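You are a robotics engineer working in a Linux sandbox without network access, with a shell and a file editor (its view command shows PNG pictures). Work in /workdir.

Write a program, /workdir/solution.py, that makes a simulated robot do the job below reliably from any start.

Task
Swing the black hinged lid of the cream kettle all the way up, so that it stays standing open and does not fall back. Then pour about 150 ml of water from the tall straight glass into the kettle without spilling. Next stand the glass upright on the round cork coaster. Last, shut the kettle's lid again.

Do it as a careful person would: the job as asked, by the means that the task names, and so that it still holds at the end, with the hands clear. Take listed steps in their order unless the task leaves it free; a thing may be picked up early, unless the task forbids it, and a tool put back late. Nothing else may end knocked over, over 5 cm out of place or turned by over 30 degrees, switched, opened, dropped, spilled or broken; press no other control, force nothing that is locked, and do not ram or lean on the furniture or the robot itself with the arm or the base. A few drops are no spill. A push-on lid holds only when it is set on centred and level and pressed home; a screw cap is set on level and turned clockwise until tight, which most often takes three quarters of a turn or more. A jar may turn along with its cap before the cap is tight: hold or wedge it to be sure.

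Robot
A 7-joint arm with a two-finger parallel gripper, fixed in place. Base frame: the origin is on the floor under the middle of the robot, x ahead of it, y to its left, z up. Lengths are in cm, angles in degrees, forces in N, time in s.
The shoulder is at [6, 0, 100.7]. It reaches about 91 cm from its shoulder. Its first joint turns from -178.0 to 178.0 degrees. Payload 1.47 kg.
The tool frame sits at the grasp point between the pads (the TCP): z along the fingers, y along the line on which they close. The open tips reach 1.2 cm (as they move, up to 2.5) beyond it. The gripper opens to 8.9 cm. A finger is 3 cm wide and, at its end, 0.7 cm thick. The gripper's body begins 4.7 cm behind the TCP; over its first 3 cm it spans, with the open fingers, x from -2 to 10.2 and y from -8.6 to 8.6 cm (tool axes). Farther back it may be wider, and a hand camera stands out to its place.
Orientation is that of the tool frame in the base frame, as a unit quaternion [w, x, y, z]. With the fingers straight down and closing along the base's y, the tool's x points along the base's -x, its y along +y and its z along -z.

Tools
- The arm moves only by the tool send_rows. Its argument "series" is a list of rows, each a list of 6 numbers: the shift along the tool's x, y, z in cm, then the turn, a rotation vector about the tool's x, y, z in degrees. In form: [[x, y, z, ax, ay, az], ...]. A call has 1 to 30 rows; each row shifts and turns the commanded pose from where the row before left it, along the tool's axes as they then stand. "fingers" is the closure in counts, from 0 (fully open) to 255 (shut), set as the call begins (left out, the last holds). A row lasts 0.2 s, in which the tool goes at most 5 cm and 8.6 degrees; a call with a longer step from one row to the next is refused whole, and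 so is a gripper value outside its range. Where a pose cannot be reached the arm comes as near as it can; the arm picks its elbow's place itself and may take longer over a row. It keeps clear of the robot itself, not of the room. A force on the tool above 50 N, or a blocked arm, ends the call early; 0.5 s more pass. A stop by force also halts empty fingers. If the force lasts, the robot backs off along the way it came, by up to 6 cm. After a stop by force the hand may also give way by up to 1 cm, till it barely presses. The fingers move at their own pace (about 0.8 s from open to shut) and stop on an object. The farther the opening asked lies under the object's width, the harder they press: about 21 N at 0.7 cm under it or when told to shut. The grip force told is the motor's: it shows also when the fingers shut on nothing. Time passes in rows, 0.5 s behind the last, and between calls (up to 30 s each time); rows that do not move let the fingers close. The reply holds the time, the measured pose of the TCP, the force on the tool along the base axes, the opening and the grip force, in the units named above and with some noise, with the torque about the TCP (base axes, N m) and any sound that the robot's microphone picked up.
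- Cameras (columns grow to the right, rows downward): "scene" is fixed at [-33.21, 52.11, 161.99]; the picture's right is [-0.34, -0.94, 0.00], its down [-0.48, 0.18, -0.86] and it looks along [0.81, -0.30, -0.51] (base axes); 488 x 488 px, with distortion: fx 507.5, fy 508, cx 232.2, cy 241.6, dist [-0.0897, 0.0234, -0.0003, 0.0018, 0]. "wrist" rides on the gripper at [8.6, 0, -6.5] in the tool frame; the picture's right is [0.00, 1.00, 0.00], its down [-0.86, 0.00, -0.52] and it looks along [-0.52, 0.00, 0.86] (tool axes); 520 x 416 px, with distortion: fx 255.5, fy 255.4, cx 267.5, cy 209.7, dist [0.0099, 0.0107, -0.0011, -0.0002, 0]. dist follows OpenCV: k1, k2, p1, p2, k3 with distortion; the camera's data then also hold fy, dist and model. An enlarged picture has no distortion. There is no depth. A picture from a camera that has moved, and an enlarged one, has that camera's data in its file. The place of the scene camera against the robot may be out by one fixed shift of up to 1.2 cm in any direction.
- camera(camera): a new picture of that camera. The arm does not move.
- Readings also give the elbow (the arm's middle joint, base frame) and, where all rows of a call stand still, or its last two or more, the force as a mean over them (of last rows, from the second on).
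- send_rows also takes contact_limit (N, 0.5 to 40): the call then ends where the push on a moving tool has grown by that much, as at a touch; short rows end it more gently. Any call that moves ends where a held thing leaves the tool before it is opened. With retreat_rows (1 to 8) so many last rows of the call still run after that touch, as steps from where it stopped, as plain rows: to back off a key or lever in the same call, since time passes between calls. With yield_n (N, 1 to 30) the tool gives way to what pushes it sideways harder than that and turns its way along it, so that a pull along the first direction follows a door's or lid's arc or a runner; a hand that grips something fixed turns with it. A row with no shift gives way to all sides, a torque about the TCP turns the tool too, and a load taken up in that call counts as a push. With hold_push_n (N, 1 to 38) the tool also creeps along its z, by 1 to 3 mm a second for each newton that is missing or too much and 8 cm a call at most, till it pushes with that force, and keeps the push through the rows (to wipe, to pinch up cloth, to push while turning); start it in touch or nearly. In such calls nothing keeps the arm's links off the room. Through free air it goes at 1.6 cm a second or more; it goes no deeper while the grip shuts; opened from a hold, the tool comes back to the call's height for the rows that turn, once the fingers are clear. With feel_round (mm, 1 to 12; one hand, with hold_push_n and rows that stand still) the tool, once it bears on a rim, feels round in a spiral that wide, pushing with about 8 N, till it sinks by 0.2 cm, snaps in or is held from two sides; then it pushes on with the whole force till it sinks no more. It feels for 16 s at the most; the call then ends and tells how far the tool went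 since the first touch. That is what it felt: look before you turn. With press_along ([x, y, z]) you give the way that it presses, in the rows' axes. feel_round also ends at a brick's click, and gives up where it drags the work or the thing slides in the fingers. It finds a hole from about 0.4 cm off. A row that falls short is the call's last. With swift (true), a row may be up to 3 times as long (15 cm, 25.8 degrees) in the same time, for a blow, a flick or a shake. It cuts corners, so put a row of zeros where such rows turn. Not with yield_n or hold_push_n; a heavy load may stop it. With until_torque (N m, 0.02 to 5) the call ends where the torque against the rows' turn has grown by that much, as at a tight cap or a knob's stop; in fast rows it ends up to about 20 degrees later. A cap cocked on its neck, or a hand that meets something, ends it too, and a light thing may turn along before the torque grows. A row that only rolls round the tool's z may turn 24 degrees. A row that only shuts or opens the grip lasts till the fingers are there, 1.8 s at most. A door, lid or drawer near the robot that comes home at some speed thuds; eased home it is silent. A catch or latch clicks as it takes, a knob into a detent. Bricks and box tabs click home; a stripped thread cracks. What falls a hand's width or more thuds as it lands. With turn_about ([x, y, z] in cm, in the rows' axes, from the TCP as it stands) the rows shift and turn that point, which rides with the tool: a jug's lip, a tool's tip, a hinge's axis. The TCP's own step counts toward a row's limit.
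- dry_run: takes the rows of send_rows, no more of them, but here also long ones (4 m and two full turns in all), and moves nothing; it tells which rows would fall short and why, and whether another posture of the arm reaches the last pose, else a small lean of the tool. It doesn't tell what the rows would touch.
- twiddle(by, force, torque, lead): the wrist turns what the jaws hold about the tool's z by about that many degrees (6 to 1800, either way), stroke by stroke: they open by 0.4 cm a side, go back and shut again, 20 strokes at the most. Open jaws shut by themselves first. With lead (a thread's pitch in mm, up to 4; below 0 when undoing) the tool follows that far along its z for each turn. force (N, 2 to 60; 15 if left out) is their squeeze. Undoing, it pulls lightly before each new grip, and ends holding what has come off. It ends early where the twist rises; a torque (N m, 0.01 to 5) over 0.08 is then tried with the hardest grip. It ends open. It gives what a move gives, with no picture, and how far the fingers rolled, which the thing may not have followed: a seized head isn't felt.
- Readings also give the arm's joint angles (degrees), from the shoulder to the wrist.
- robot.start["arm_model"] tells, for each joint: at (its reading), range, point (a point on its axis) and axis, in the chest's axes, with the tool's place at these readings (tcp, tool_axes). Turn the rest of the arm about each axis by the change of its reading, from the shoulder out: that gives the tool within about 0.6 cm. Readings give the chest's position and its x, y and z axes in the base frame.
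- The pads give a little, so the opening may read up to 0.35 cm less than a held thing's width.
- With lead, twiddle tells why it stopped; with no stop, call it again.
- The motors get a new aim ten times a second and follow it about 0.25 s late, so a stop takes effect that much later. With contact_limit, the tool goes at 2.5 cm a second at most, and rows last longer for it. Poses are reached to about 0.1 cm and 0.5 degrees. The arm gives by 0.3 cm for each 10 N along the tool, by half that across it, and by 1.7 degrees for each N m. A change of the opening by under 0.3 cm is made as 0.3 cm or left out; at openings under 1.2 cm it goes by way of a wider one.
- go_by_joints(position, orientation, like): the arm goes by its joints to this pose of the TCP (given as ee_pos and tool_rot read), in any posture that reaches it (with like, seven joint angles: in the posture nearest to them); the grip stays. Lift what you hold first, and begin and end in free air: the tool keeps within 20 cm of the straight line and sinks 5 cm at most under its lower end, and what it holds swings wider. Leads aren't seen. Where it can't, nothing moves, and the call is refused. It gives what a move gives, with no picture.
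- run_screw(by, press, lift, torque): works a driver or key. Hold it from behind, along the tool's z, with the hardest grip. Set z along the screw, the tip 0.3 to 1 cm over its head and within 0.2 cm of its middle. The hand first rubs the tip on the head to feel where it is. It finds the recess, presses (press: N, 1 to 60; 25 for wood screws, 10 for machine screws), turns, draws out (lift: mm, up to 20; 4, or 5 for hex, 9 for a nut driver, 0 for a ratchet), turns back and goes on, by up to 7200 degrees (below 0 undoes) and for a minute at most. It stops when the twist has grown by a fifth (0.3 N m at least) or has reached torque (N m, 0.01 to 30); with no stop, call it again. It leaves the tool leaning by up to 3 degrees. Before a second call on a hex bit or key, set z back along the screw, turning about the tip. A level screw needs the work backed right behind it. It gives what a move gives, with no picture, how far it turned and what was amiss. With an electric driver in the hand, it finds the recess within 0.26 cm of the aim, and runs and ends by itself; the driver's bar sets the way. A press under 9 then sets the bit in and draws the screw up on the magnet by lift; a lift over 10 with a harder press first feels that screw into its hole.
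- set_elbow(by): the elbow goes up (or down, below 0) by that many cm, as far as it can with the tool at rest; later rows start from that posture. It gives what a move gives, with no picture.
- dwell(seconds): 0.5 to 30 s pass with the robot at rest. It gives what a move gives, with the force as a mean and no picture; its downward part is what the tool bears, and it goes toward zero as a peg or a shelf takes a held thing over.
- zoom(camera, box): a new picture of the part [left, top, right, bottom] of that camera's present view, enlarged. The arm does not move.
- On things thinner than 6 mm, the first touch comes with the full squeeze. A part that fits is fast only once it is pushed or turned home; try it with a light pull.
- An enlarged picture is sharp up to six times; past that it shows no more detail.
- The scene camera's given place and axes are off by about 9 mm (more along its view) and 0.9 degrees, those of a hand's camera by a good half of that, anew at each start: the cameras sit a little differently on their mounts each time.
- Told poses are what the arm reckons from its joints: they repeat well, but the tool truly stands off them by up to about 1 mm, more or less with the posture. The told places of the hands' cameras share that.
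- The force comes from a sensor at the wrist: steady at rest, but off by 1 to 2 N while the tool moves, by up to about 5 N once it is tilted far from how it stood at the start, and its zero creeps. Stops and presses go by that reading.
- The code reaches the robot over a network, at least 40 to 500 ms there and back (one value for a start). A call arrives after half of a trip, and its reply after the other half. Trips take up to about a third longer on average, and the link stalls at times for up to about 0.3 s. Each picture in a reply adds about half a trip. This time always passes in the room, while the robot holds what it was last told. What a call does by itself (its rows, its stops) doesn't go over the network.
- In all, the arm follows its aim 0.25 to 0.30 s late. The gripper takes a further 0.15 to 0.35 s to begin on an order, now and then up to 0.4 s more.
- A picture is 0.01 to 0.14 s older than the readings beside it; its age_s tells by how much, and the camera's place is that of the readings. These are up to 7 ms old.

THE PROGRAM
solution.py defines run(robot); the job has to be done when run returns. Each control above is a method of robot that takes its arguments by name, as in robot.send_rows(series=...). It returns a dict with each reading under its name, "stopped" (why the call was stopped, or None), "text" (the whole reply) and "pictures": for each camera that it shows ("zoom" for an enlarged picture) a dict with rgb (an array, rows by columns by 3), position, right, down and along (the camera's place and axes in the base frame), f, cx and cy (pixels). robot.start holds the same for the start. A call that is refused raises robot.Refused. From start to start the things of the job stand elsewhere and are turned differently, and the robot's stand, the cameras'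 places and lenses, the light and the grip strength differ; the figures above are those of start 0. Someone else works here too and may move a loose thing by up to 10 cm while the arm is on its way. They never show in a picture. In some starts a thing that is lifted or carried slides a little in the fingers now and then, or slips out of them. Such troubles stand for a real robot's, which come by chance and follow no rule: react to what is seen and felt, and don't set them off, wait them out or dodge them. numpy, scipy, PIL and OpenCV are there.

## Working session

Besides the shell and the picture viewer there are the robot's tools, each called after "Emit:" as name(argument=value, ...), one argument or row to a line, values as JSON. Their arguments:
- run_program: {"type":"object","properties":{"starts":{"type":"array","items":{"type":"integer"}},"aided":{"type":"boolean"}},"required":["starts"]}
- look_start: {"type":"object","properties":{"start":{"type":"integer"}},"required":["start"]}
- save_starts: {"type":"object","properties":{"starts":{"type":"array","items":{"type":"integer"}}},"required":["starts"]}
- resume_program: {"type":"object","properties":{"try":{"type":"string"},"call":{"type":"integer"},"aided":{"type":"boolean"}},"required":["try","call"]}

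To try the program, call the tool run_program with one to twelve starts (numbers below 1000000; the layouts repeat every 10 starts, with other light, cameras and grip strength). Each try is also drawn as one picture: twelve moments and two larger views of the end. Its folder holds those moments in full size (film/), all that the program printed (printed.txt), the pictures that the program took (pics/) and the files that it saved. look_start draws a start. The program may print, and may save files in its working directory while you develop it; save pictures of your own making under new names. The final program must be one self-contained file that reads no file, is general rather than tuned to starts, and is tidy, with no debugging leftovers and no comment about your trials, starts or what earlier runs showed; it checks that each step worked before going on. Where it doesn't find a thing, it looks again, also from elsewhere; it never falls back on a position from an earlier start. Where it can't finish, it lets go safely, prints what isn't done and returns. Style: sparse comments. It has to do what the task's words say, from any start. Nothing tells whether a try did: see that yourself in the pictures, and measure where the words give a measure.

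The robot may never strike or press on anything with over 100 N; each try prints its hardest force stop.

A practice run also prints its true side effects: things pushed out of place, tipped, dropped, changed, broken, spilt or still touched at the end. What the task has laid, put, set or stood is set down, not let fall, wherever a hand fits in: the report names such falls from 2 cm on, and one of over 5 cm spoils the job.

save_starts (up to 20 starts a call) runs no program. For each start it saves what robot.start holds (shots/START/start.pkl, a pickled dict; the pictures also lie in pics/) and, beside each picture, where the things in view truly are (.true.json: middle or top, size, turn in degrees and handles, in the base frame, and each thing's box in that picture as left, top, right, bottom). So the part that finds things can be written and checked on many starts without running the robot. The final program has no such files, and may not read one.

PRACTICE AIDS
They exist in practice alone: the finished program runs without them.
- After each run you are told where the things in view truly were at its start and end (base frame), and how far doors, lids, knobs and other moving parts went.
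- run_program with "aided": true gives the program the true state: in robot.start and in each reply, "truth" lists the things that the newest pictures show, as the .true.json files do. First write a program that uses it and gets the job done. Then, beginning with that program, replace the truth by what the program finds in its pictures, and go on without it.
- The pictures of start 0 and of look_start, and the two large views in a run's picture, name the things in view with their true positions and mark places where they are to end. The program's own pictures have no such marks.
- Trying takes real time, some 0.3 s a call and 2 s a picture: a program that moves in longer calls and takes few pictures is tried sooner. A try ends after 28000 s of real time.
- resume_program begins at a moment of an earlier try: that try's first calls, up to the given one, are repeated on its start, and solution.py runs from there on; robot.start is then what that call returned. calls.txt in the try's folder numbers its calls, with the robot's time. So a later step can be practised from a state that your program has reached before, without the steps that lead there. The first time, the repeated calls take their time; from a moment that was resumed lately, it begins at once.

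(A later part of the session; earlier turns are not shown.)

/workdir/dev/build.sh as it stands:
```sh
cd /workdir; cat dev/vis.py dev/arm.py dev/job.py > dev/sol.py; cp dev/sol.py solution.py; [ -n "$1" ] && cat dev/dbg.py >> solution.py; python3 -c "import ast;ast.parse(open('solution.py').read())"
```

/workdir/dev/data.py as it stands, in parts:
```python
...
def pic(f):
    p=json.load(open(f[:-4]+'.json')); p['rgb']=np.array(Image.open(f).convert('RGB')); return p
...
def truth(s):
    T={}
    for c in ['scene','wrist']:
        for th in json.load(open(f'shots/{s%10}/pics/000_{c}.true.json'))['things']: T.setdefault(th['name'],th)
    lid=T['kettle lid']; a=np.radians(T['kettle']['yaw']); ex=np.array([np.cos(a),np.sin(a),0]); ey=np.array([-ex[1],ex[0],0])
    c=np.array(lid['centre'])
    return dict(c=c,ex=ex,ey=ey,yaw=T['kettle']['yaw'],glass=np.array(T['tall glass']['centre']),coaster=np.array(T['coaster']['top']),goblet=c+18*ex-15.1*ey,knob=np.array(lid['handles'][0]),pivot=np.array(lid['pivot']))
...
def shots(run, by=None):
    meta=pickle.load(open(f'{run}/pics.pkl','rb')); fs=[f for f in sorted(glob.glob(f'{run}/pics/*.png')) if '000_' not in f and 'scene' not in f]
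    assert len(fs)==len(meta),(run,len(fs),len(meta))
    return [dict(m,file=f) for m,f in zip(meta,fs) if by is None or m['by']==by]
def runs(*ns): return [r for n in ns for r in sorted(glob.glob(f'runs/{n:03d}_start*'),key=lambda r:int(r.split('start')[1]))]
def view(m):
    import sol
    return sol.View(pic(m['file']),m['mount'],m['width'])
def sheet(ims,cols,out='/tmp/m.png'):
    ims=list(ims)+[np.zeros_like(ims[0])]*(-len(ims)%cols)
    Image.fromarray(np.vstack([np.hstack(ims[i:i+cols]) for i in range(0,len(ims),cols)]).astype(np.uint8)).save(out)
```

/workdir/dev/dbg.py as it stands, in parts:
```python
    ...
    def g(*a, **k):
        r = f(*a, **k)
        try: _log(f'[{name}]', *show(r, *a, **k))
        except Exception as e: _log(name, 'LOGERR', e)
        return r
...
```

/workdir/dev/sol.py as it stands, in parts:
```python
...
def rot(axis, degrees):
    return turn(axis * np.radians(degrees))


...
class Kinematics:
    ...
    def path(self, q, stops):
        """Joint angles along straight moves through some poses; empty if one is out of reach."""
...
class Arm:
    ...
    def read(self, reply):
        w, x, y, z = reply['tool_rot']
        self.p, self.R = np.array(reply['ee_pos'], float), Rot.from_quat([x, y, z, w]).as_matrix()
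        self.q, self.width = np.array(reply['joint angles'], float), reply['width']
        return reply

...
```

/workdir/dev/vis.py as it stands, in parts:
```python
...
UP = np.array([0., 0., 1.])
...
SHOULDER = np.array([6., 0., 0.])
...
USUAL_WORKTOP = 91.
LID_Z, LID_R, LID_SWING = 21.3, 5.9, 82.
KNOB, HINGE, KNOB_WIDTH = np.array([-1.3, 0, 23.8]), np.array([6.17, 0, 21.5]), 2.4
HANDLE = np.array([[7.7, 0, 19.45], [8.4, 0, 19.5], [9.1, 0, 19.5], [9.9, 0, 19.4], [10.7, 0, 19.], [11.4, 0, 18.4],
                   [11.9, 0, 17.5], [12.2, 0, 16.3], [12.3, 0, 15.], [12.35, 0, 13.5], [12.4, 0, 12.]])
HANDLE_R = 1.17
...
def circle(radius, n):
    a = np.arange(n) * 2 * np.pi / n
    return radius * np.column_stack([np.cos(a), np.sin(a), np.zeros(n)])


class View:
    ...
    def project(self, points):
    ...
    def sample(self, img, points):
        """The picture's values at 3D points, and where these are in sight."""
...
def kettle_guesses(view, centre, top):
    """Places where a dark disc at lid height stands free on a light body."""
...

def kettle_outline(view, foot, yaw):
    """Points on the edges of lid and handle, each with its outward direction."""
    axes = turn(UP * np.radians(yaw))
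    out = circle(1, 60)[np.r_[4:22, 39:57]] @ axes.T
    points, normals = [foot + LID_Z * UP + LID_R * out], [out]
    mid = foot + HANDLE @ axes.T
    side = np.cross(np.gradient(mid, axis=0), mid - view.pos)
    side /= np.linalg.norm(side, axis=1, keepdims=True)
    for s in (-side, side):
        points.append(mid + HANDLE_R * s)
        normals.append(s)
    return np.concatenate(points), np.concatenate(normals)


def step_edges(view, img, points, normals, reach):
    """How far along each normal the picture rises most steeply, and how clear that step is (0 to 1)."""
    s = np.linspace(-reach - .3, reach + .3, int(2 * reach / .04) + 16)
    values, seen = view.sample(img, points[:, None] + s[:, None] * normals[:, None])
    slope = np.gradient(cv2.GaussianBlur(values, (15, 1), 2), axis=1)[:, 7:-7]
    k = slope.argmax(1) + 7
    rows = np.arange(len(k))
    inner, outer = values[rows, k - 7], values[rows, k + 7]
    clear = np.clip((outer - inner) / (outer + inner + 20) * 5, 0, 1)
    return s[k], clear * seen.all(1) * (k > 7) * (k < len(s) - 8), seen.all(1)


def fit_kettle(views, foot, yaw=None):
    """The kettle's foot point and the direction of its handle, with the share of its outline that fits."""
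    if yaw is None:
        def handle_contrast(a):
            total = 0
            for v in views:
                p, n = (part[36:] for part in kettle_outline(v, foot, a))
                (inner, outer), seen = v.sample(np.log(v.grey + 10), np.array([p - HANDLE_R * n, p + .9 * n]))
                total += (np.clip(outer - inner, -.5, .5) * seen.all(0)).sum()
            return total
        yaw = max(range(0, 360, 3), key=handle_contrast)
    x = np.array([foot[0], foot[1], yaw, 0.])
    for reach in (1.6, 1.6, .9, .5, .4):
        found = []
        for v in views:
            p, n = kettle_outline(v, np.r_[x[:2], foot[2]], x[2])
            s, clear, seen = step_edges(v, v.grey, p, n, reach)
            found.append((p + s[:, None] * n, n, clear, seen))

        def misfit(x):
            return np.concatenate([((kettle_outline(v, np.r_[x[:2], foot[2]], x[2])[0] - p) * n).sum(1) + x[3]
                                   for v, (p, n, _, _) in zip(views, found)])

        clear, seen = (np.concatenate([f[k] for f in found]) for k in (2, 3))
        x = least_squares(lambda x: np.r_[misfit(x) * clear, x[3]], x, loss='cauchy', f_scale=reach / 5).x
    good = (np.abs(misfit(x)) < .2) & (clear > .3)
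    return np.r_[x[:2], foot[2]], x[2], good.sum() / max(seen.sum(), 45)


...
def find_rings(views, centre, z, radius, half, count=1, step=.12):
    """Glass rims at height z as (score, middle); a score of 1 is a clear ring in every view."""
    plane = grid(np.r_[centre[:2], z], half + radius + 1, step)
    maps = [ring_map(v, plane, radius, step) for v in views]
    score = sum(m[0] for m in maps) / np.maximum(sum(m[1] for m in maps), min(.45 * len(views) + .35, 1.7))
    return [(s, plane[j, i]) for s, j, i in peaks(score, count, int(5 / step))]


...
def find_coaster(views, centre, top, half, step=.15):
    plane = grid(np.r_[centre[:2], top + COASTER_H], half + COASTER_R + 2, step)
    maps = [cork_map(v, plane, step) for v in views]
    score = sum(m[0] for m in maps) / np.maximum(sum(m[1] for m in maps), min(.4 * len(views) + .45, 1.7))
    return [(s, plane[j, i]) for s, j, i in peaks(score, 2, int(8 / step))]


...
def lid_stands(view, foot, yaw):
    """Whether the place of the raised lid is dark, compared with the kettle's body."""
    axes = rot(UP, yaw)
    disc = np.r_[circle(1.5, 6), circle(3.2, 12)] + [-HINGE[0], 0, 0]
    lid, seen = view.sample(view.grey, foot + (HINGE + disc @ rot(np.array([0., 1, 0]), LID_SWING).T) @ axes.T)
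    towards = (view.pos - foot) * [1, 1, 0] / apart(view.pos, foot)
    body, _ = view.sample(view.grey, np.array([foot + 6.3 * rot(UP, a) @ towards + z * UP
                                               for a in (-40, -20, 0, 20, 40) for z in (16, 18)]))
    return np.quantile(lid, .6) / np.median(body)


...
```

```bash
cd /workdir; cat > dev/t18.py <<'E'
import sys; sys.path.insert(0,'dev')
from data import *; from sol import *
ims=[]
for r,by,k in (('runs/009_start0','lid_is_up',1),('runs/010_start4','lid_is_up',1),('runs/010_start8','lid_is_up',1),('runs/010_start1','pour_once',0),('runs/010_start2','pour_once',0),('runs/010_start8','pour_once',1)):
    T=truth(int(r.split('start')[1])); m=shots(r,by)[k]; v=view(m); O=T['c']*[1,1,0]-.37*T['ex']+91*UP
    c=v.project(np.array([O+21*UP+3*T['ex']]))[0].astype(int); im=cv2.resize(pic(m['file'])['rgb'],None,fx=2.5,fy=2.5,interpolation=cv2.INTER_CUBIC)
    for P,col in ((O+21.05*UP+circle(5.45,36),(0,255,0)),(O+HANDLE@rot(UP,T['yaw']).T,(255,0,0))):
        for u in v.project(P): cv2.circle(im,tuple(int(round((a+.5)*2.5-.5)) for a in u),1,col,-1)
    x,y=(c*2.5).astype(int); im=np.pad(im,((300,300),(300,300),(0,0))); ims.append(im[y+300-230:y+300+190,x+300-250:x+300+250])
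sheet(ims,3)
E
python3 dev/t18.py
```

```text
(no output)
```

View /tmp/m.png

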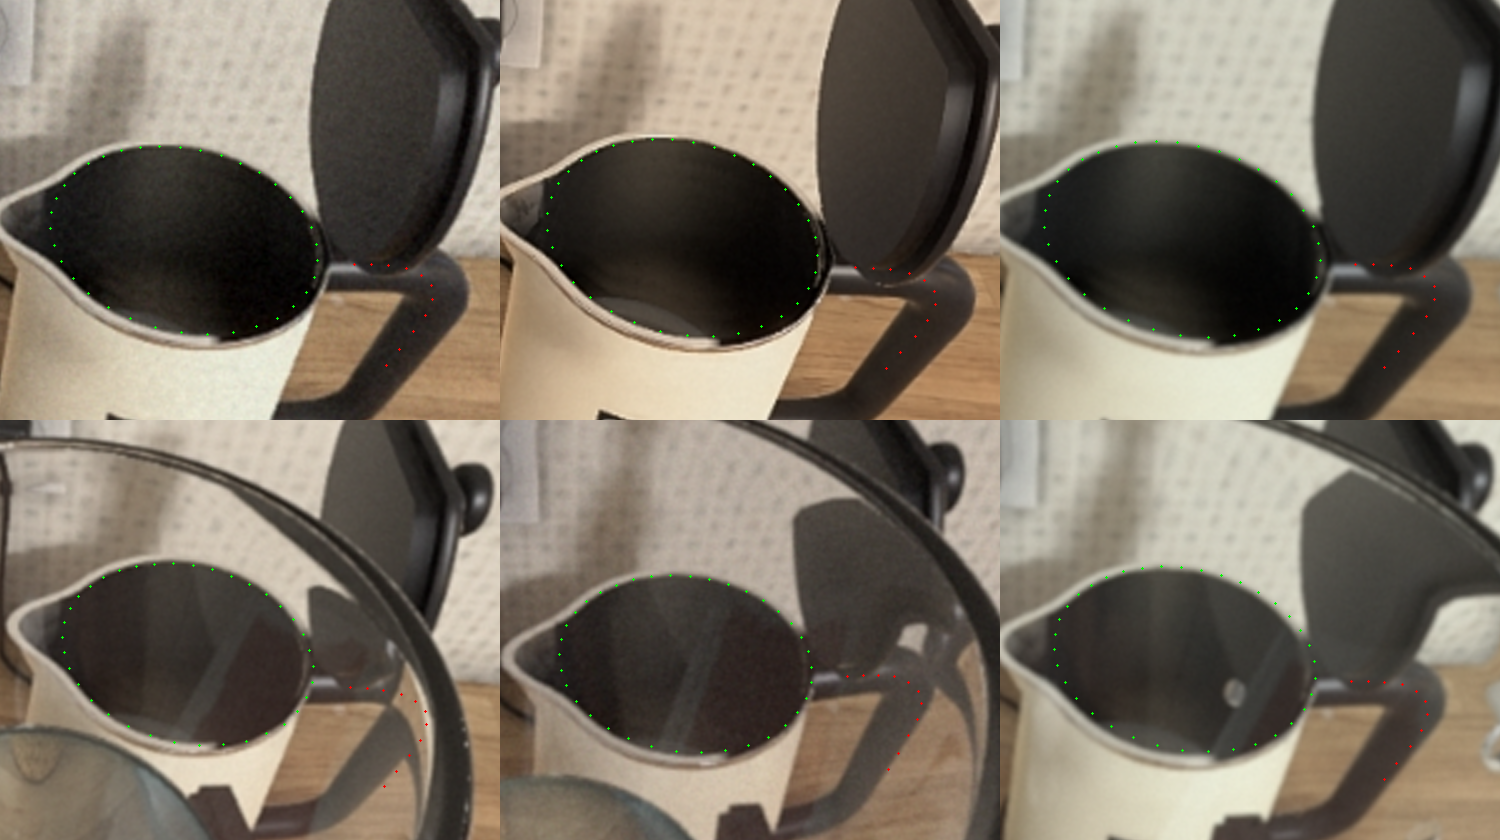

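```bash
cd /workdir; python3 - <<'E'
s=open('dev/vis.py').read()
s=s.replace("LID_Z, LID_R, LID_SWING = 21.3, 5.9, 82.","LID_Z, LID_R, LID_SWING = 21.3, 5.9, 82.\nMOUTH_Z, MOUTH_R = 21.05, 5.5")
a=s.index("def kettle_outline("); b=s.index("def step_edges(")
s=s[:a]+'''def handle_outline(view, foot, yaw):
    mid = foot + HANDLE @ rot(UP, yaw).T
    side = np.cross(np.gradient(mid, axis=0), mid - view.pos)
    side /= np.linalg.norm(side, axis=1, keepdims=True)
    return np.r_[mid - HANDLE_R * side, mid + HANDLE_R * side], np.r_[-side, side]


def kettle_outline(view, foot, yaw, opened):
    """Points on the edges of the handle and of the lid or the open mouth, each with its outward direction."""
    out = circle(1, 60)[np.r_[4:22, 39:57]] @ rot(UP, yaw).T
    z, radius = (MOUTH_Z, MOUTH_R) if opened else (LID_Z, LID_R)
    points, normals = handle_outline(view, foot, yaw)
    return np.r_[foot + z * UP + radius * out, points], np.r_[out, normals]


'''+s[b:]
a=s.index("def fit_kettle("); b=s.index("    x = np.array([foot[0], foot[1], yaw, 0.])")
s=s[:a]+'''def fit_kettle(views, foot, yaws, opened):
    """The kettle's foot point and the direction of its handle, with the share of its outline that fits."""
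    def handle_contrast(yaw):
        total = 0
        for v in views:
            p, n = handle_outline(v, foot, yaw)
            (inner, outer), seen = v.sample(np.log(v.grey + 10), np.array([p - HANDLE_R * n, p + .9 * n]))
            total += (np.clip(outer - inner, -.5, .5) * seen.all(0)).sum()
        return total

    yaw = max(yaws, key=handle_contrast)
'''+s[b:]
s=s.replace("kettle_outline(v, np.r_[x[:2], foot[2]], x[2])","kettle_outline(v, np.r_[x[:2], foot[2]], x[2], opened)")
s=s.replace("    x = np.array([foot[0], foot[1], yaw, 0.])\n","    x = np.array([foot[0], foot[1], yaw, 0.])\n").replace("    yaw = max(yaws, key=handle_contrast)\n    x = np.array([foot[0], foot[1], yaw, 0.])","    x = np.array([foot[0], foot[1], max(yaws, key=handle_contrast), 0.])")
s=s.replace("return np.quantile(lid, .6) / np.median(body)","return bool(np.quantile(lid, .6) < .55 * np.median(body))")
s=s.replace("lid, seen = view.sample(view.grey, foot + (HINGE","lid, _ = view.sample(view.grey, foot + (HINGE")
open('dev/vis.py','w').write(s)
E
sh dev/build.sh dbg; cat > dev/t19.py <<'E'
import sys; sys.path.insert(0,'dev')
from data import *; from sol import *
for r in runs(9,10):
    T=truth(int(r.split('start')[1])); O=T['c']*[1,1,0]-.37*T['ex']; A=np.c_[T['ex'],T['ey']]; out=[]
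    for m in shots(r,'lid_is_up')[:2]+shots(r,'swing_lid')[:1]+shots(r,'pour_once')[:1]:
        v=view(m); O[2]=m['top']; up=lid_stands(v,O,T['yaw']) and m['by']!='swing_lid'
        f,y,q=fit_kettle([v],O+[.3,.3,0],[T['yaw']],up); out.append(f"{'U' if up else 'S'}{(f-O)@A} {y-T['yaw']:4.1f} {q:.2f}")
    m=shots(r,'lid_is_up')[1]; v=view(m); g=kettle_guesses(v,SHOULDER,m['top'])
    for _,p in g[:1]:
        f,y,q=fit_kettle([v],p,T['yaw']+np.arange(-45,46,3),True); out.append(f"guess {(f-O)@A} {y-T['yaw']:4.1f} {q:.2f}")
    print(r[-1],' | '.join(out))
for r in runs(9,10):
    T=truth(int(r.split('start')[1])); C=T['coaster']; S=shots(r,'place_glass'); G=shots(r,'stand_glass')
    if not S: continue
    m=S[0]; v=view(m); rim,ax=m['p']+m['R']@m['held'][0],m['R']@m['held'][1]
    a=find_coaster([v],C+[3,3,0],m['top'],13)
    V=[view(G[1]),view(S[1])]; b=find_coaster(V,C+[3,3,0],m['top'],13); c=find_coaster(V[:1],C+[3,3,0],m['top'],13); d=find_rings(V[1:],C,m['top']+15.5,3.05,5,step=.08)[0]
    print(r[-1],*[f"{x[0][0]:.2f} {(x[0][1]-C)[:2]} ({x[1][0]:.2f}) |" for x in (a,b,c)],f'{d[0]:.2f}',(d[1]-C)[:2])
E
python3 dev/t19.py
```

```text
0 S[0.06 0.21] -1.2 0.76 | U[ 0.06 -0.02]  0.5 0.78 | S[-0.08 -0.23] -0.1 0.71 | S[-0.64 -0.34]  4.7 0.41 | guess [ 0.06 -0.03]  0.6 0.78
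1 S[0.21 0.35] -1.3 0.78 | U[0.2  0.11]  0.4 0.91 | S[ 0.02 -0.07] -0.4 0.69 | S[-0.57 -0.16]  4.9 0.59 | guess [0.19 0.11]  0.4 0.85
2 S[0.28 0.42] -2.2 0.76 | U[0.35 0.08]  0.3 0.74 | S[ 0.1  -0.11] -0.7 0.67 | S[-0.1  -0.14]  5.5 0.39 | guess [0.37 0.07]  0.4 0.81
3 S[0.25 0.24] -1.3 0.76 | U[ 0.3  -0.03]  1.0 0.74 | S[ 0.09 -0.1 ] -0.4 0.71 | S[ 0.21 -0.3 ]  8.1 0.54 | guess [ 0.3  -0.02]  0.9 0.74
4 S[0.15 0.06] -1.0 0.81 | U[ 0.05 -0.08]  0.3 0.81 | S[ 0.05 -0.1 ] -0.3 0.67 | guess [ 0.06 -0.08]  0.3 0.81
5 S[0.23 0.36] -1.6 0.74 | U[0.27 0.07]  0.9 0.79 | S[ 0.08 -0.05] -0.4 0.76 | S[-0.42 -0.4 ]  4.0 0.76 | guess [0.27 0.08]  0.8 0.78
6 S[0.13 0.51] -2.0 0.74 | U[0.05 0.22]  0.4 0.74 | S[-0.08  0.08] -0.6 0.80 | S[-0.73 -0.05]  4.7 0.58 | guess [0.05 0.21]  0.3 0.75
7 S[0.06 0.15]  0.9 0.79 | U[ 0.23 -0.03]  2.0 0.84 | S[-0.   -0.03] -0.5 0.69 | U[-0.05 -0.06]  3.2 0.81 | guess [ 0.22 -0.03]  1.9 0.83
8 S[0.07 0.23] -1.3 0.76 | U[ 0.08 -0.06]  0.6 0.76 | S[-0.1  -0.11] -0.5 0.76 | S[-0.67 -0.51]  3.6 0.71 | guess [ 0.07 -0.06]  0.5 0.79
9 S[0.32 0.25] -1.6 0.72 | U[0.36 0.11]  0.7 0.83 | S[ 0.18 -0.12] -0.8 0.67 | S[ 0.27 -0.2 ]  4.3 0.42 | guess [0.34 0.11]  0.6 0.78
0 0.94 [-0.05 -0.2 ] (0.37) | 0.93 [-0.2 -0.8] (0.43) | 0.89 [ 0.1 -1.4] (0.33) | 0.96 [-0.33  0.23]
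1 0.99 [-0.05 -0.05] (0.55) | 0.94 [ 0.25 -1.1 ] (0.54) | 0.93 [ 0.1  -1.85] (0.63) | 1.00 [-0.33  0.31]
2 0.97 [-0.2   0.25] (0.55) | 0.88 [-0.8 -0.2] (0.58) | 0.85 [-0.95 -0.2 ] (0.48) | 1.00 [-0.09  0.47]
3 0.98 [-0.2  -0.05] (0.65) | 0.85 [-0.05 -0.95] (0.55) | 0.80 [-1.7  -4.25] (0.42) | 0.97 [-0.41 -0.09]
5 0.96 [ 0.1 -0.2] (0.48) | 0.92 [-0.2  -0.05] (0.66) | 0.86 [-0.2  -0.95] (0.55) | 0.98 [0.31 0.23]
6 0.93 [-0.05 -0.2 ] (0.76) | 0.90 [ 0.4  -0.65] (0.69) | 0.90 [ 0.1  -0.65] (0.74) | 0.97 [-0.01  0.15]
7 0.93 [-0.35  0.1 ] (0.60) | 0.93 [-0.35 -0.5 ] (0.61) | 0.92 [-0.35 -0.35] (0.61) | 0.99 [-0.09  0.31]
8 0.97 [-0.5  -0.05] (0.42) | 0.93 [ 0.25 -0.8 ] (0.53) | 0.90 [-0.05 -0.8 ] (0.42) | 0.99 [-0.41  0.15]
9 0.92 [-0.35  0.25] (0.49) | 0.86 [-0.65  0.4 ] (0.54) | 0.80 [-0.95  0.4 ] (0.43) | 0.88 [0.07 0.23]
```

```bash
cd /workdir; cat > dev/t20.py <<'E'
import sys; sys.path.insert(0,'dev')
from data import *; from sol import *
ims=[]
for r in runs(9,10):
    T=truth(int(r.split('start')[1])); O=T['c']*[1,1,0]-.37*T['ex']
    for m in shots(r,'pour_once')[:1]:
        v=view(m); O[2]=m['top']; im=pic(m['file'])['rgb'].copy()
        disc=np.r_[circle(1.5,6),circle(3,10),circle(4,14)]+[-HINGE[0],0,0]
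        P=O+(HINGE+disc@rot(np.array([0.,1,0]),82).T)@rot(UP,T['yaw']).T
        for u in v.project(P): cv2.circle(im,tuple(int(round(a)) for a in u),1,(255,0,0),-1)
        ims.append(im[30:270,210:520])
sheet(ims,5)
E
python3 dev/t20.py
```

```text
(no output)
```

View /tmp/m.png

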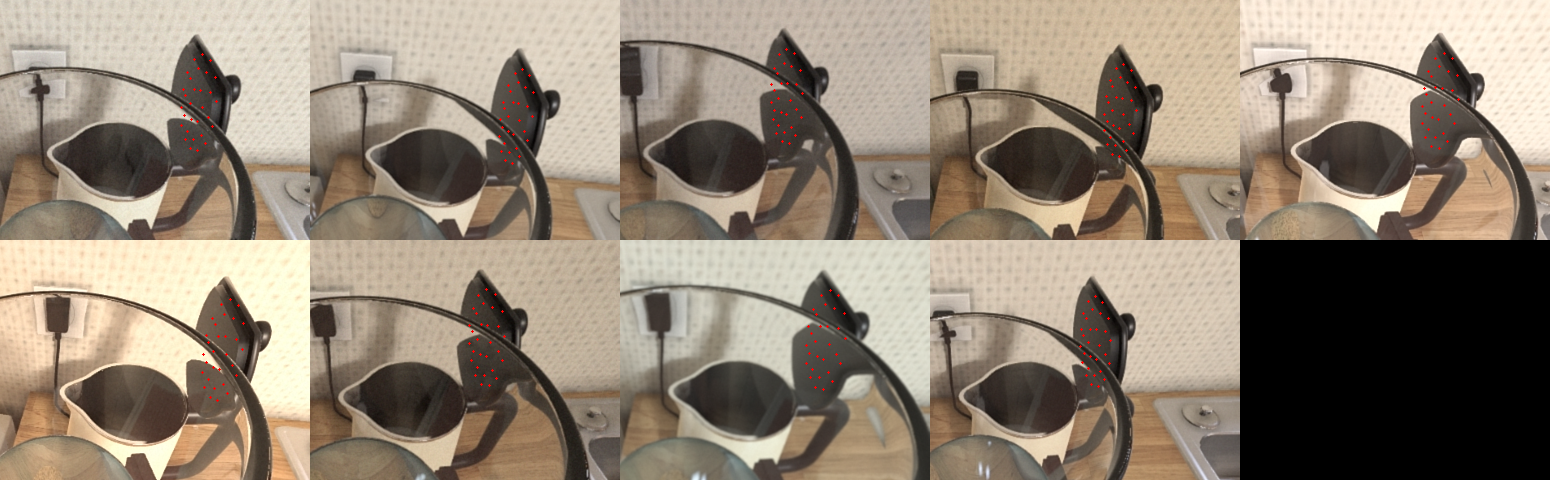

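```bash
cd /workdir; cat dev/vis.py
```

```text
"""Opens the kettle, pours 150 ml into it from the tall glass, stands the glass on the coaster, shuts the lid."""
import cv2
import numpy as np
from scipy.optimize import brentq, least_squares
from scipy.spatial.transform import Rotation as Rot

TARGET_ML = 150.
UP = np.array([0., 0., 1.])

# The robot: shoulder, hand camera, the hand as balls (x, y, z, radius), its mast and base as cylinders.
SHOULDER = np.array([6., 0., 0.])
CAM_AT = np.array([8.6, 0., -6.5])
CAM_AXES = np.array([[0, -.857, -.516], [1, 0, 0], [0, -.516, .857]])
HAND = np.array([[0, 0, -24.7, 5], [0, 0, -17, 5], [0, 0, -10, 5.7], [-5.5, 0, -10, 2.7], [8.6, 0, -6.5, 1.8],
                 [0, 6.6, -6, 2.2], [0, -6.6, -6, 2.2], [0, 5, 0, 1.8], [0, -5, 0, 1.8]])
OWN_BODY = [[-6, 16, 2.5, 200], [6, 0, 6.3, 107]]
OPEN = 8.89

# Sizes of things. The kettle's axes start on the worktop under its middle, with x towards the handle.
USUAL_WORKTOP = 91.
LID_Z, LID_R, LID_SWING = 21.3, 5.9, 82.
MOUTH_Z, MOUTH_R = 21.05, 5.5
KNOB, HINGE, KNOB_WIDTH = np.array([-1.3, 0, 23.8]), np.array([6.17, 0, 21.5]), 2.4
HANDLE = np.array([[7.7, 0, 19.45], [8.4, 0, 19.5], [9.1, 0, 19.5], [9.9, 0, 19.4], [10.7, 0, 19.], [11.4, 0, 18.4],
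                   [11.9, 0, 17.5], [12.2, 0, 16.3], [12.3, 0, 15.], [12.35, 0, 13.5], [12.4, 0, 12.]])
HANDLE_R = 1.17
COASTER_R, COASTER_H = 5., .6
GLASS_H, GLASS_R, BORE_R, BORE_DEPTH = 15., 3.17, 2.9, 13.8
GOBLET_H, GOBLET_RIM_R, GOBLET_R = 17., 3.15, 4.3
GRIP_HEIGHT, GRIP_PITCH = 8., 20.


def turn(rotvec):
    return cv2.Rodrigues(np.asarray(rotvec, float))[0]


def frame(z, x_hint):
    y = np.cross(z, x_hint)
    y = y / np.linalg.norm(y)
    return np.column_stack([np.cross(y, z), y, z])


def blur(img, sigma):
    return cv2.GaussianBlur(img, (0, 0), sigma)


def circle(radius, n):
    a = np.arange(n) * 2 * np.pi / n
    return radius * np.column_stack([np.cos(a), np.sin(a), np.zeros(n)])


class View:
    """One picture with its camera model; mount is the camera's error (shift, turn) in its own axes."""

    def __init__(self, pic, mount=np.zeros(6), opening=None):
        self.rgb = np.asarray(pic['rgb'], np.float32)
        self.grey = self.rgb.mean(2)
        self.f = np.array([pic['f'], pic.get('fy', pic['f'])], float)
        self.c = np.array([pic['cx'], pic['cy']], float) - 0.5
        self.dist = np.array(pic.get('dist', np.zeros(5)), float)
        u, _, vt = np.linalg.svd(np.column_stack([pic['right'], pic['down'], pic['along']]))
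        self.told = np.array(pic['position'], float), u @ vt
        self.correct(np.zeros(6))
        self.free = np.ones(self.grey.shape, np.float32)
        if opening is not None:
            self.mask_fingers(opening)
        self.correct(mount)

    def correct(self, mount):
        pos, axes = self.told
        self.pos, self.axes = pos + axes @ mount[:3], axes @ turn(np.radians(mount[3:]))

    def mask_fingers(self, opening):
        gap, tip = opening / 2 - .6, 3.2 - 1.3 * (opening / 8.9) ** 2
        for side in (-1, 1):
            tool = np.array([[x, side * y, z] for x in (-2., 2.1)
                             for y, z in ((gap, tip), (gap + 2, tip), (gap - .5, -5), (gap + 6, -5))])
            uv = self.project(self.pos + (tool - CAM_AT) @ CAM_AXES @ self.axes.T)
            cv2.fillConvexPoly(self.free, cv2.convexHull(uv.astype(np.int32)), 0)

    def keep_only(self, outline):
        inside = np.zeros_like(self.free)
        self.free *= cv2.fillConvexPoly(inside, cv2.convexHull(self.project(outline).astype(np.int32)), 1)

    def project(self, points):
        cam = (points - self.pos) @ self.axes
        xy = np.clip(cam[..., :2] / np.maximum(cam[..., 2:], 1e-3), -2, 2)
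        x, y = xy[..., 0], xy[..., 1]
        k1, k2, p1, p2, k3 = self.dist
        r2 = x * x + y * y
        k = 1 + r2 * (k1 + r2 * (k2 + r2 * k3))
        bent = np.stack([x * k + 2 * p1 * x * y + p2 * (r2 + 2 * x * x),
                         y * k + 2 * p2 * x * y + p1 * (r2 + 2 * y * y)], -1)
        return np.where(cam[..., 2:] > 1e-3, bent * self.f + self.c, -1e3)

    def sample(self, img, points):
        """The picture's values at 3D points, and where these are in sight."""
        uv = self.project(points).astype(np.float32)
        flat = uv.reshape(-1, uv.shape[-2], 2)
        values = cv2.remap(img, flat, None, cv2.INTER_LINEAR, borderMode=cv2.BORDER_REPLICATE)
        seen = cv2.remap(self.free, flat, None, cv2.INTER_LINEAR) > .99
        return values.reshape(uv.shape[:-1] + img.shape[2:]), seen.reshape(uv.shape[:-1])


def grid(centre, half, step):
    s = np.arange(-half, half + step / 2, step)
    x, y = np.meshgrid(s, s)
    return centre + np.stack([x, y, 0 * x], -1)


def grain(view, plane):
    """Fine texture of a picture laid onto a level plane."""
    img, seen = view.sample(np.log(blur(view.grey, .6) + 10), plane)
    return np.clip(blur(img, 1) - blur(img, 5), -.08, .08), seen


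def match_grain(a, b, reach, half=14):
    """Places (column, row) that show the same texture in two top views, each with a 2x2 weight."""
    found = []
    edge = half + reach
    whole = cv2.erode((a[1] & b[1]).astype(np.uint8), np.ones((2 * half + 9,) * 2, np.uint8))
    for y in range(edge, len(whole) - edge, half):
        for x in range(edge, len(whole) - edge, half):
            if not whole[y, x]:
                continue
            fit = cv2.matchTemplate(b[0][y - edge:y + edge + 1, x - edge:x + edge + 1],
                                    a[0][y - half:y + half + 1, x - half:x + half + 1], cv2.TM_CCOEFF_NORMED)
            _, best, _, (i, j) = cv2.minMaxLoc(fit)
            if best < .6 or not (0 < i < 2 * reach and 0 < j < 2 * reach):
                continue
            n = fit[j - 1:j + 2, i - 1:i + 2].astype(float)
            xy = (n[0, 2] + n[2, 0] - n[0, 0] - n[2, 2]) / 4
            bend = np.array([[2 * best - n[1, 0] - n[1, 2], xy], [xy, 2 * best - n[0, 1] - n[2, 1]]])
            if np.linalg.eigvalsh(bend)[0] > .01:
                peak = np.linalg.solve(bend, [(n[1, 2] - n[1, 0]) / 2, (n[2, 1] - n[0, 1]) / 2])
                weight = np.linalg.cholesky(bend / (1.05 - best)).T
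                found.append(([x, y], np.array([x + i - reach, y + j - reach]) + peak, weight))
    return found


def calibrate(views, centre, step=.18):
    """The hand camera's mount error and the worktop's height, such that all views agree on its grain."""
    x = np.r_[np.zeros(6), centre[2]]
    prior, spread = x.copy(), np.array([.4, .4, .4, .5, .5, .5, 1.])
    for reach, scales in ((14, (4, 1.5)), (6, (1.5, .6)), (3, (.5,))):
        plane = grid(np.r_[centre[:2], x[6]], 30, step)
        tops = [grain(v, plane) for v in views]
        pairs = []
        for i, a in enumerate(views):
            for j, b in enumerate(views[:i]):
                found = match_grain(tops[i], tops[j], reach)
                if len(found) > 3:
                    pa, pb, weight = map(np.array, zip(*found))
                    rays = [(plane[0, 0] + step * np.c_[p, np.zeros(len(p))] - v.pos) @ v.axes for p, v in ((pa, a), (pb, b))]
                    pairs.append((a, b, rays, weight))
        if not pairs:
            return x[:6], x[6], 0

        def misfit(x):
            for v in views:
                v.correct(x[:6])
            out = []
            for a, b, rays, weight in pairs:
                hits = []
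                for v, ray in zip((a, b), rays):
                    ray = ray @ v.axes.T
                    hits.append(v.pos[:2] + ray[:, :2] * (x[6] - v.pos[2]) / ray[:, 2:])
                out.append(np.einsum('nij,nj->ni', weight, hits[0] - hits[1]) / step)
            return np.concatenate(out)

        for scale in scales:
            for _ in range(4):
                trust = 1 / (1 + (misfit(x) ** 2).sum(1, keepdims=True) / scale ** 2)
                x = least_squares(lambda x: np.r_[(misfit(x) * trust).ravel(), (x - prior) / spread], x, max_nfev=3).x
        agree = int((np.linalg.norm(misfit(x), axis=1) < .5).sum())
    return x[:6], x[6], agree


def peaks(score, count, apart):
    """The highest places of a map as (score, row, column), at least apart cells from each other."""
    score, out = score.astype(np.float32), []
    for _ in range(count):
        _, best, _, (i, j) = cv2.minMaxLoc(score)
        out.append((best, j, i))
        cv2.circle(score, (i, j), apart, -1e3, -1)
    return out


def kettle_guesses(view, centre, top):
    """Places where a dark disc at lid height stands free on a light body."""
    plane = grid(np.r_[centre[:2], top + LID_Z], 85, 1.)
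    light = np.log(blur(view.grey, 1) + 10)
    towards = (view.pos - plane) * [1, 1, 0]
    towards /= np.linalg.norm(towards, axis=2, keepdims=True) + 1e-6
    across = np.cross(UP, towards)
    lid = [view.sample(light, plane + d) for d in np.r_[circle(1.8, 4), circle(3.9, 10)]]
    around = [view.sample(light, plane + d)[0] for d in circle(8.2, 14)]
    body = [view.sample(light, plane + (6 + .075 * drop) * (np.cos(a) * towards + np.sin(a) * across) - drop * UP)[0]
            for a in (-.7, -.25, .25, .7) for drop in (3, 7, 11, 15)]
    dark = np.quantile([v for v, _ in lid], .8, axis=0)
    score = np.minimum(np.quantile(around, .3, axis=0) - dark, .6) + np.quantile(body, .3, axis=0) - dark
    score[np.mean([s for _, s in lid], axis=0) < .9] = 0
    return [(s, plane[j, i] - LID_Z * UP) for s, j, i in peaks(blur(score.astype(np.float32), .7), 3, 10) if s > .8]


def handle_outline(view, foot, yaw):
    mid = foot + HANDLE @ rot(UP, yaw).T
    side = np.cross(np.gradient(mid, axis=0), mid - view.pos)
    side /= np.linalg.norm(side, axis=1, keepdims=True)
    return np.r_[mid - HANDLE_R * side, mid + HANDLE_R * side], np.r_[-side, side]


def kettle_outline(view, foot, yaw, opened):
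    """Points on the edges of the handle and of the lid or the open mouth, each with its outward direction."""
    out = circle(1, 60)[np.r_[4:22, 39:57]] @ rot(UP, yaw).T
    z, radius = (MOUTH_Z, MOUTH_R) if opened else (LID_Z, LID_R)
    points, normals = handle_outline(view, foot, yaw)
    return np.r_[foot + z * UP + radius * out, points], np.r_[out, normals]


def step_edges(view, img, points, normals, reach):
    """How far along each normal the picture rises most steeply, and how clear that step is (0 to 1)."""
    s = np.linspace(-reach - .3, reach + .3, int(2 * reach / .04) + 16)
    values, seen = view.sample(img, points[:, None] + s[:, None] * normals[:, None])
    slope = np.gradient(cv2.GaussianBlur(values, (15, 1), 2), axis=1)[:, 7:-7]
    k = slope.argmax(1) + 7
    rows = np.arange(len(k))
    inner, outer = values[rows, k - 7], values[rows, k + 7]
    clear = np.clip((outer - inner) / (outer + inner + 20) * 5, 0, 1)
    return s[k], clear * seen.all(1) * (k > 7) * (k < len(s) - 8), seen.all(1)


def fit_kettle(views, foot, yaws, opened):
    """The kettle's foot point and the direction of its handle, with the share of its outline that fits."""
    def handle_contrast(yaw):
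        total = 0
        for v in views:
            p, n = handle_outline(v, foot, yaw)
            (inner, outer), seen = v.sample(np.log(v.grey + 10), np.array([p - HANDLE_R * n, p + .9 * n]))
            total += (np.clip(outer - inner, -.5, .5) * seen.all(0)).sum()
        return total

    x = np.array([foot[0], foot[1], max(yaws, key=handle_contrast), 0.])
    for reach in (1.6, 1.6, .9, .5, .4):
        found = []
        for v in views:
            p, n = kettle_outline(v, np.r_[x[:2], foot[2]], x[2], opened)
            s, clear, seen = step_edges(v, v.grey, p, n, reach)
            found.append((p + s[:, None] * n, n, clear, seen))

        def misfit(x):
            return np.concatenate([((kettle_outline(v, np.r_[x[:2], foot[2]], x[2], opened)[0] - p) * n).sum(1) + x[3]
                                   for v, (p, n, _, _) in zip(views, found)])

        clear, seen = (np.concatenate([f[k] for f in found]) for k in (2, 3))
        x = least_squares(lambda x: np.r_[misfit(x) * clear, x[3]], x, loss='cauchy', f_scale=reach / 5).x
    good = (np.abs(misfit(x)) < .2) & (clear > .3)
    return np.r_[x[:2], foot[2]], x[2], good.sum() / max(seen.sum(), 45)


def ring_map(view, plane, radius, step):
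    """For each place of a level plane: how well a thin dark ring lies round it, and how much of it is in sight."""
    img, seen = view.sample(np.log(view.grey + 10), plane)
    img = blur(img, .7)
    gap = max(.3, 2.4 * np.linalg.norm(view.pos - plane[len(plane) // 2, len(plane) // 2]) / view.f[0]) / step

    def moved(a, d):
        return cv2.warpAffine(a, np.float32([[1, 0, -d[0]], [0, 1, -d[1]]]), a.shape[::-1])

    seen = cv2.erode(seen.astype(np.float32), np.ones((7, 7)))
    total, sight = np.zeros_like(img), np.zeros_like(img)
    for d in circle(1, 48)[:24]:
        dip = np.clip(np.minimum(moved(img, d * gap), moved(img, -d * gap)) - img, -.04, .16) / .16 * seen
        for end in (-d, d):
            total += moved(dip, end * radius / step) / 48
            sight += moved(seen, end * radius / step) / 48
    return total, sight


def find_rings(views, centre, z, radius, half, count=1, step=.12):
    """Glass rims at height z as (score, middle); a score of 1 is a clear ring in every view."""
    plane = grid(np.r_[centre[:2], z], half + radius + 1, step)
    maps = [ring_map(v, plane, radius, step) for v in views]
    score = sum(m[0] for m in maps) / np.maximum(sum(m[1] for m in maps), min(.45 * len(views) + .35, 1.7))
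    return [(s, plane[j, i]) for s, j, i in peaks(score, count, int(5 / step))]


def cork_map(view, plane, step):
    """For each place of the worktop: how much a disc round it looks like cork, and how much of it is in sight."""
    rgb, seen = view.sample(view.rgb, plane)
    log = np.log(rgb + 10)
    warm = blur(log[..., 0] - log[..., 2], 1.5)
    red = blur(log[..., 0] - log[..., 1], 1.5)
    woody = (warm > .25) & (red > .2 * warm) & (red < .65 * warm) & seen
    fine = blur(log[..., 1], .15 / step) - blur(log[..., 1], .45 / step)
    gy, gx = np.gradient(fine)
    xx, yy, xy = (blur(a, .5 / step) for a in (gx * gx, gy * gy, gx * gy))
    speckle = np.sqrt(np.maximum((xx + yy) / 2 - np.hypot((xx - yy) / 2, xy), 1e-9))
    usual = np.median(speckle[woody]) if woody.any() else 1.
    cork = np.clip(np.log(speckle / usual) - .15, 0, .6) / .6 * woody

    def disc(a, radius):
        kernel = cv2.getStructuringElement(cv2.MORPH_ELLIPSE, (2 * round(radius / step) + 1,) * 2)
        return cv2.filter2D(a.astype(np.float32), -1, kernel.astype(np.float32), borderType=cv2.BORDER_CONSTANT) / kernel.sum()

    return disc(cork, COASTER_R), disc(seen, COASTER_R)


def find_coaster(views, centre, top, half, step=.15):
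    plane = grid(np.r_[centre[:2], top + COASTER_H], half + COASTER_R + 2, step)
    maps = [cork_map(v, plane, step) for v in views]
    score = sum(m[0] for m in maps) / np.maximum(sum(m[1] for m in maps), min(.4 * len(views) + .45, 1.7))
    return [(s, plane[j, i]) for s, j, i in peaks(score, 2, int(8 / step))]


def best_circle(view, img, middles, ring, offsets, rate):
    """Of many middles for a circle, the one at which the picture rates best across its edge."""
    scores = []
    for layer in middles:
        samples = [view.sample(img, layer[:, None] + ring * (1 + d / np.linalg.norm(ring[0]))) for d in offsets]
        scores.append((rate(*[values for values, _ in samples]) * samples[-1][1]).sum(1))
    return middles.reshape(-1, 3)[np.argmax(scores)]


def fit_circle(view, img, middle, ring, reaches):
    """Refines the middle of a circle that is darker inside than outside; also gives the share of it that fits."""
    out = ring / np.linalg.norm(ring[0])
    for reach in reaches:
        points = middle + ring
        s, clear, seen = step_edges(view, img, points, out, reach)
        edge, uv = view.project(points + s[:, None] * out), view.project(points)
        along = np.roll(uv, 1, 0) - np.roll(uv, -1, 0)
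        normal = along[:, ::-1] * [1, -1] / (np.linalg.norm(along, axis=1, keepdims=True) + 1e-6)
        normal *= ((points - view.pos) @ view.axes[:, 2:]) / view.f[0]

        def misfit(middle):
            return ((view.project(middle + ring) - edge) * normal).sum(1)

        middle = least_squares(lambda x: misfit(x) * clear, middle, loss='cauchy', f_scale=reach / 6).x
    return middle, ((np.abs(misfit(middle)) < .05) & (clear > .2)).sum() / max(seen.sum(), 45)


def offsets_along(view, ahead, aside, step):
    """A level patch of shifts along and across the camera's view."""
    right = view.axes[:, 0]
    return np.array([a * np.cross(UP, right) + b * right for a in np.arange(-ahead, ahead + .01, step)
                     for b in np.arange(-aside, aside + .01, step)])


def find_held_rim(view, near, axis):
    """The middle of the rim of a glass between the fingers, and the quality of the fit."""
    light, ring = np.log(blur(view.grey, 1) + 10), circle(1, 90) @ frame(axis, [1, 0, 0]).T
    middles = near + np.arange(-4, 1.3, .12)[:, None, None] * axis + offsets_along(view, 1.8, .48, .12)
    middle = best_circle(view, light, middles, (GLASS_R - .08) * ring[::2], (-.35, 0, .25),
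                         lambda inner, band, outer: np.clip(np.minimum(inner, outer) - band, -.1, .4))
    return fit_circle(view, view.grey, middle, GLASS_R * ring, (.25, .15, .12))


def find_water(view, rim, axis):
    """The middle of the water's surface, seen through the mouth as a disc with a greenish edge."""
    log = np.log(blur(view.rgb, 1.5) + 10)
    red = log[..., 0] - log[..., 1]
    view.keep_only(rim + circle(BORE_R - .1, 40) @ frame(axis, [1, 0, 0]).T)
    middles = rim - np.arange(1, BORE_DEPTH + .3, .15)[:, None, None] * axis + offsets_along(view, 1.5, .5, .1)
    middle = best_circle(view, red, middles, circle(BORE_R, 45), (-.4, -.08, .12),
                         lambda inner, edge, outer: np.clip(outer - edge, -.05, .07) + np.clip(inner - edge, -.02, .03))
    return fit_circle(view, 100 + 300 * (red - np.median(red)), middle, circle(BORE_R, 90), (.2, .12, .12))


def lid_stands(view, foot, yaw):
    """Whether the place of the raised lid is dark, compared with the kettle's body."""
    axes = rot(UP, yaw)
    disc = np.r_[circle(1.5, 6), circle(3.2, 12)] + [-HINGE[0], 0, 0]
    lid, _ = view.sample(view.grey, foot + (HINGE + disc @ rot(np.array([0., 1, 0]), LID_SWING).T) @ axes.T)
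    towards = (view.pos - foot) * [1, 1, 0] / apart(view.pos, foot)
    body, _ = view.sample(view.grey, np.array([foot + 6.3 * rot(UP, a) @ towards + z * UP
                                               for a in (-40, -20, 0, 20, 40) for z in (16, 18)]))
    return bool(np.quantile(lid, .6) < .55 * np.median(body))


def capacity(tilt):
    """The water (ml) that the glass can hold when it is tipped by this angle."""
    x = (np.arange(200) + .5) / 100 - 1
    depth = np.maximum(BORE_DEPTH - BORE_R * (1 - x) * np.tan(np.radians(tilt)), 0)
    return float((2 * np.sqrt(1 - x * x) * depth).sum() / 100 * BORE_R ** 2)


def tilt_for(volume):
    return brentq(lambda tilt: capacity(tilt) - np.clip(volume, 5, capacity(1)), 0, 89.5)
```

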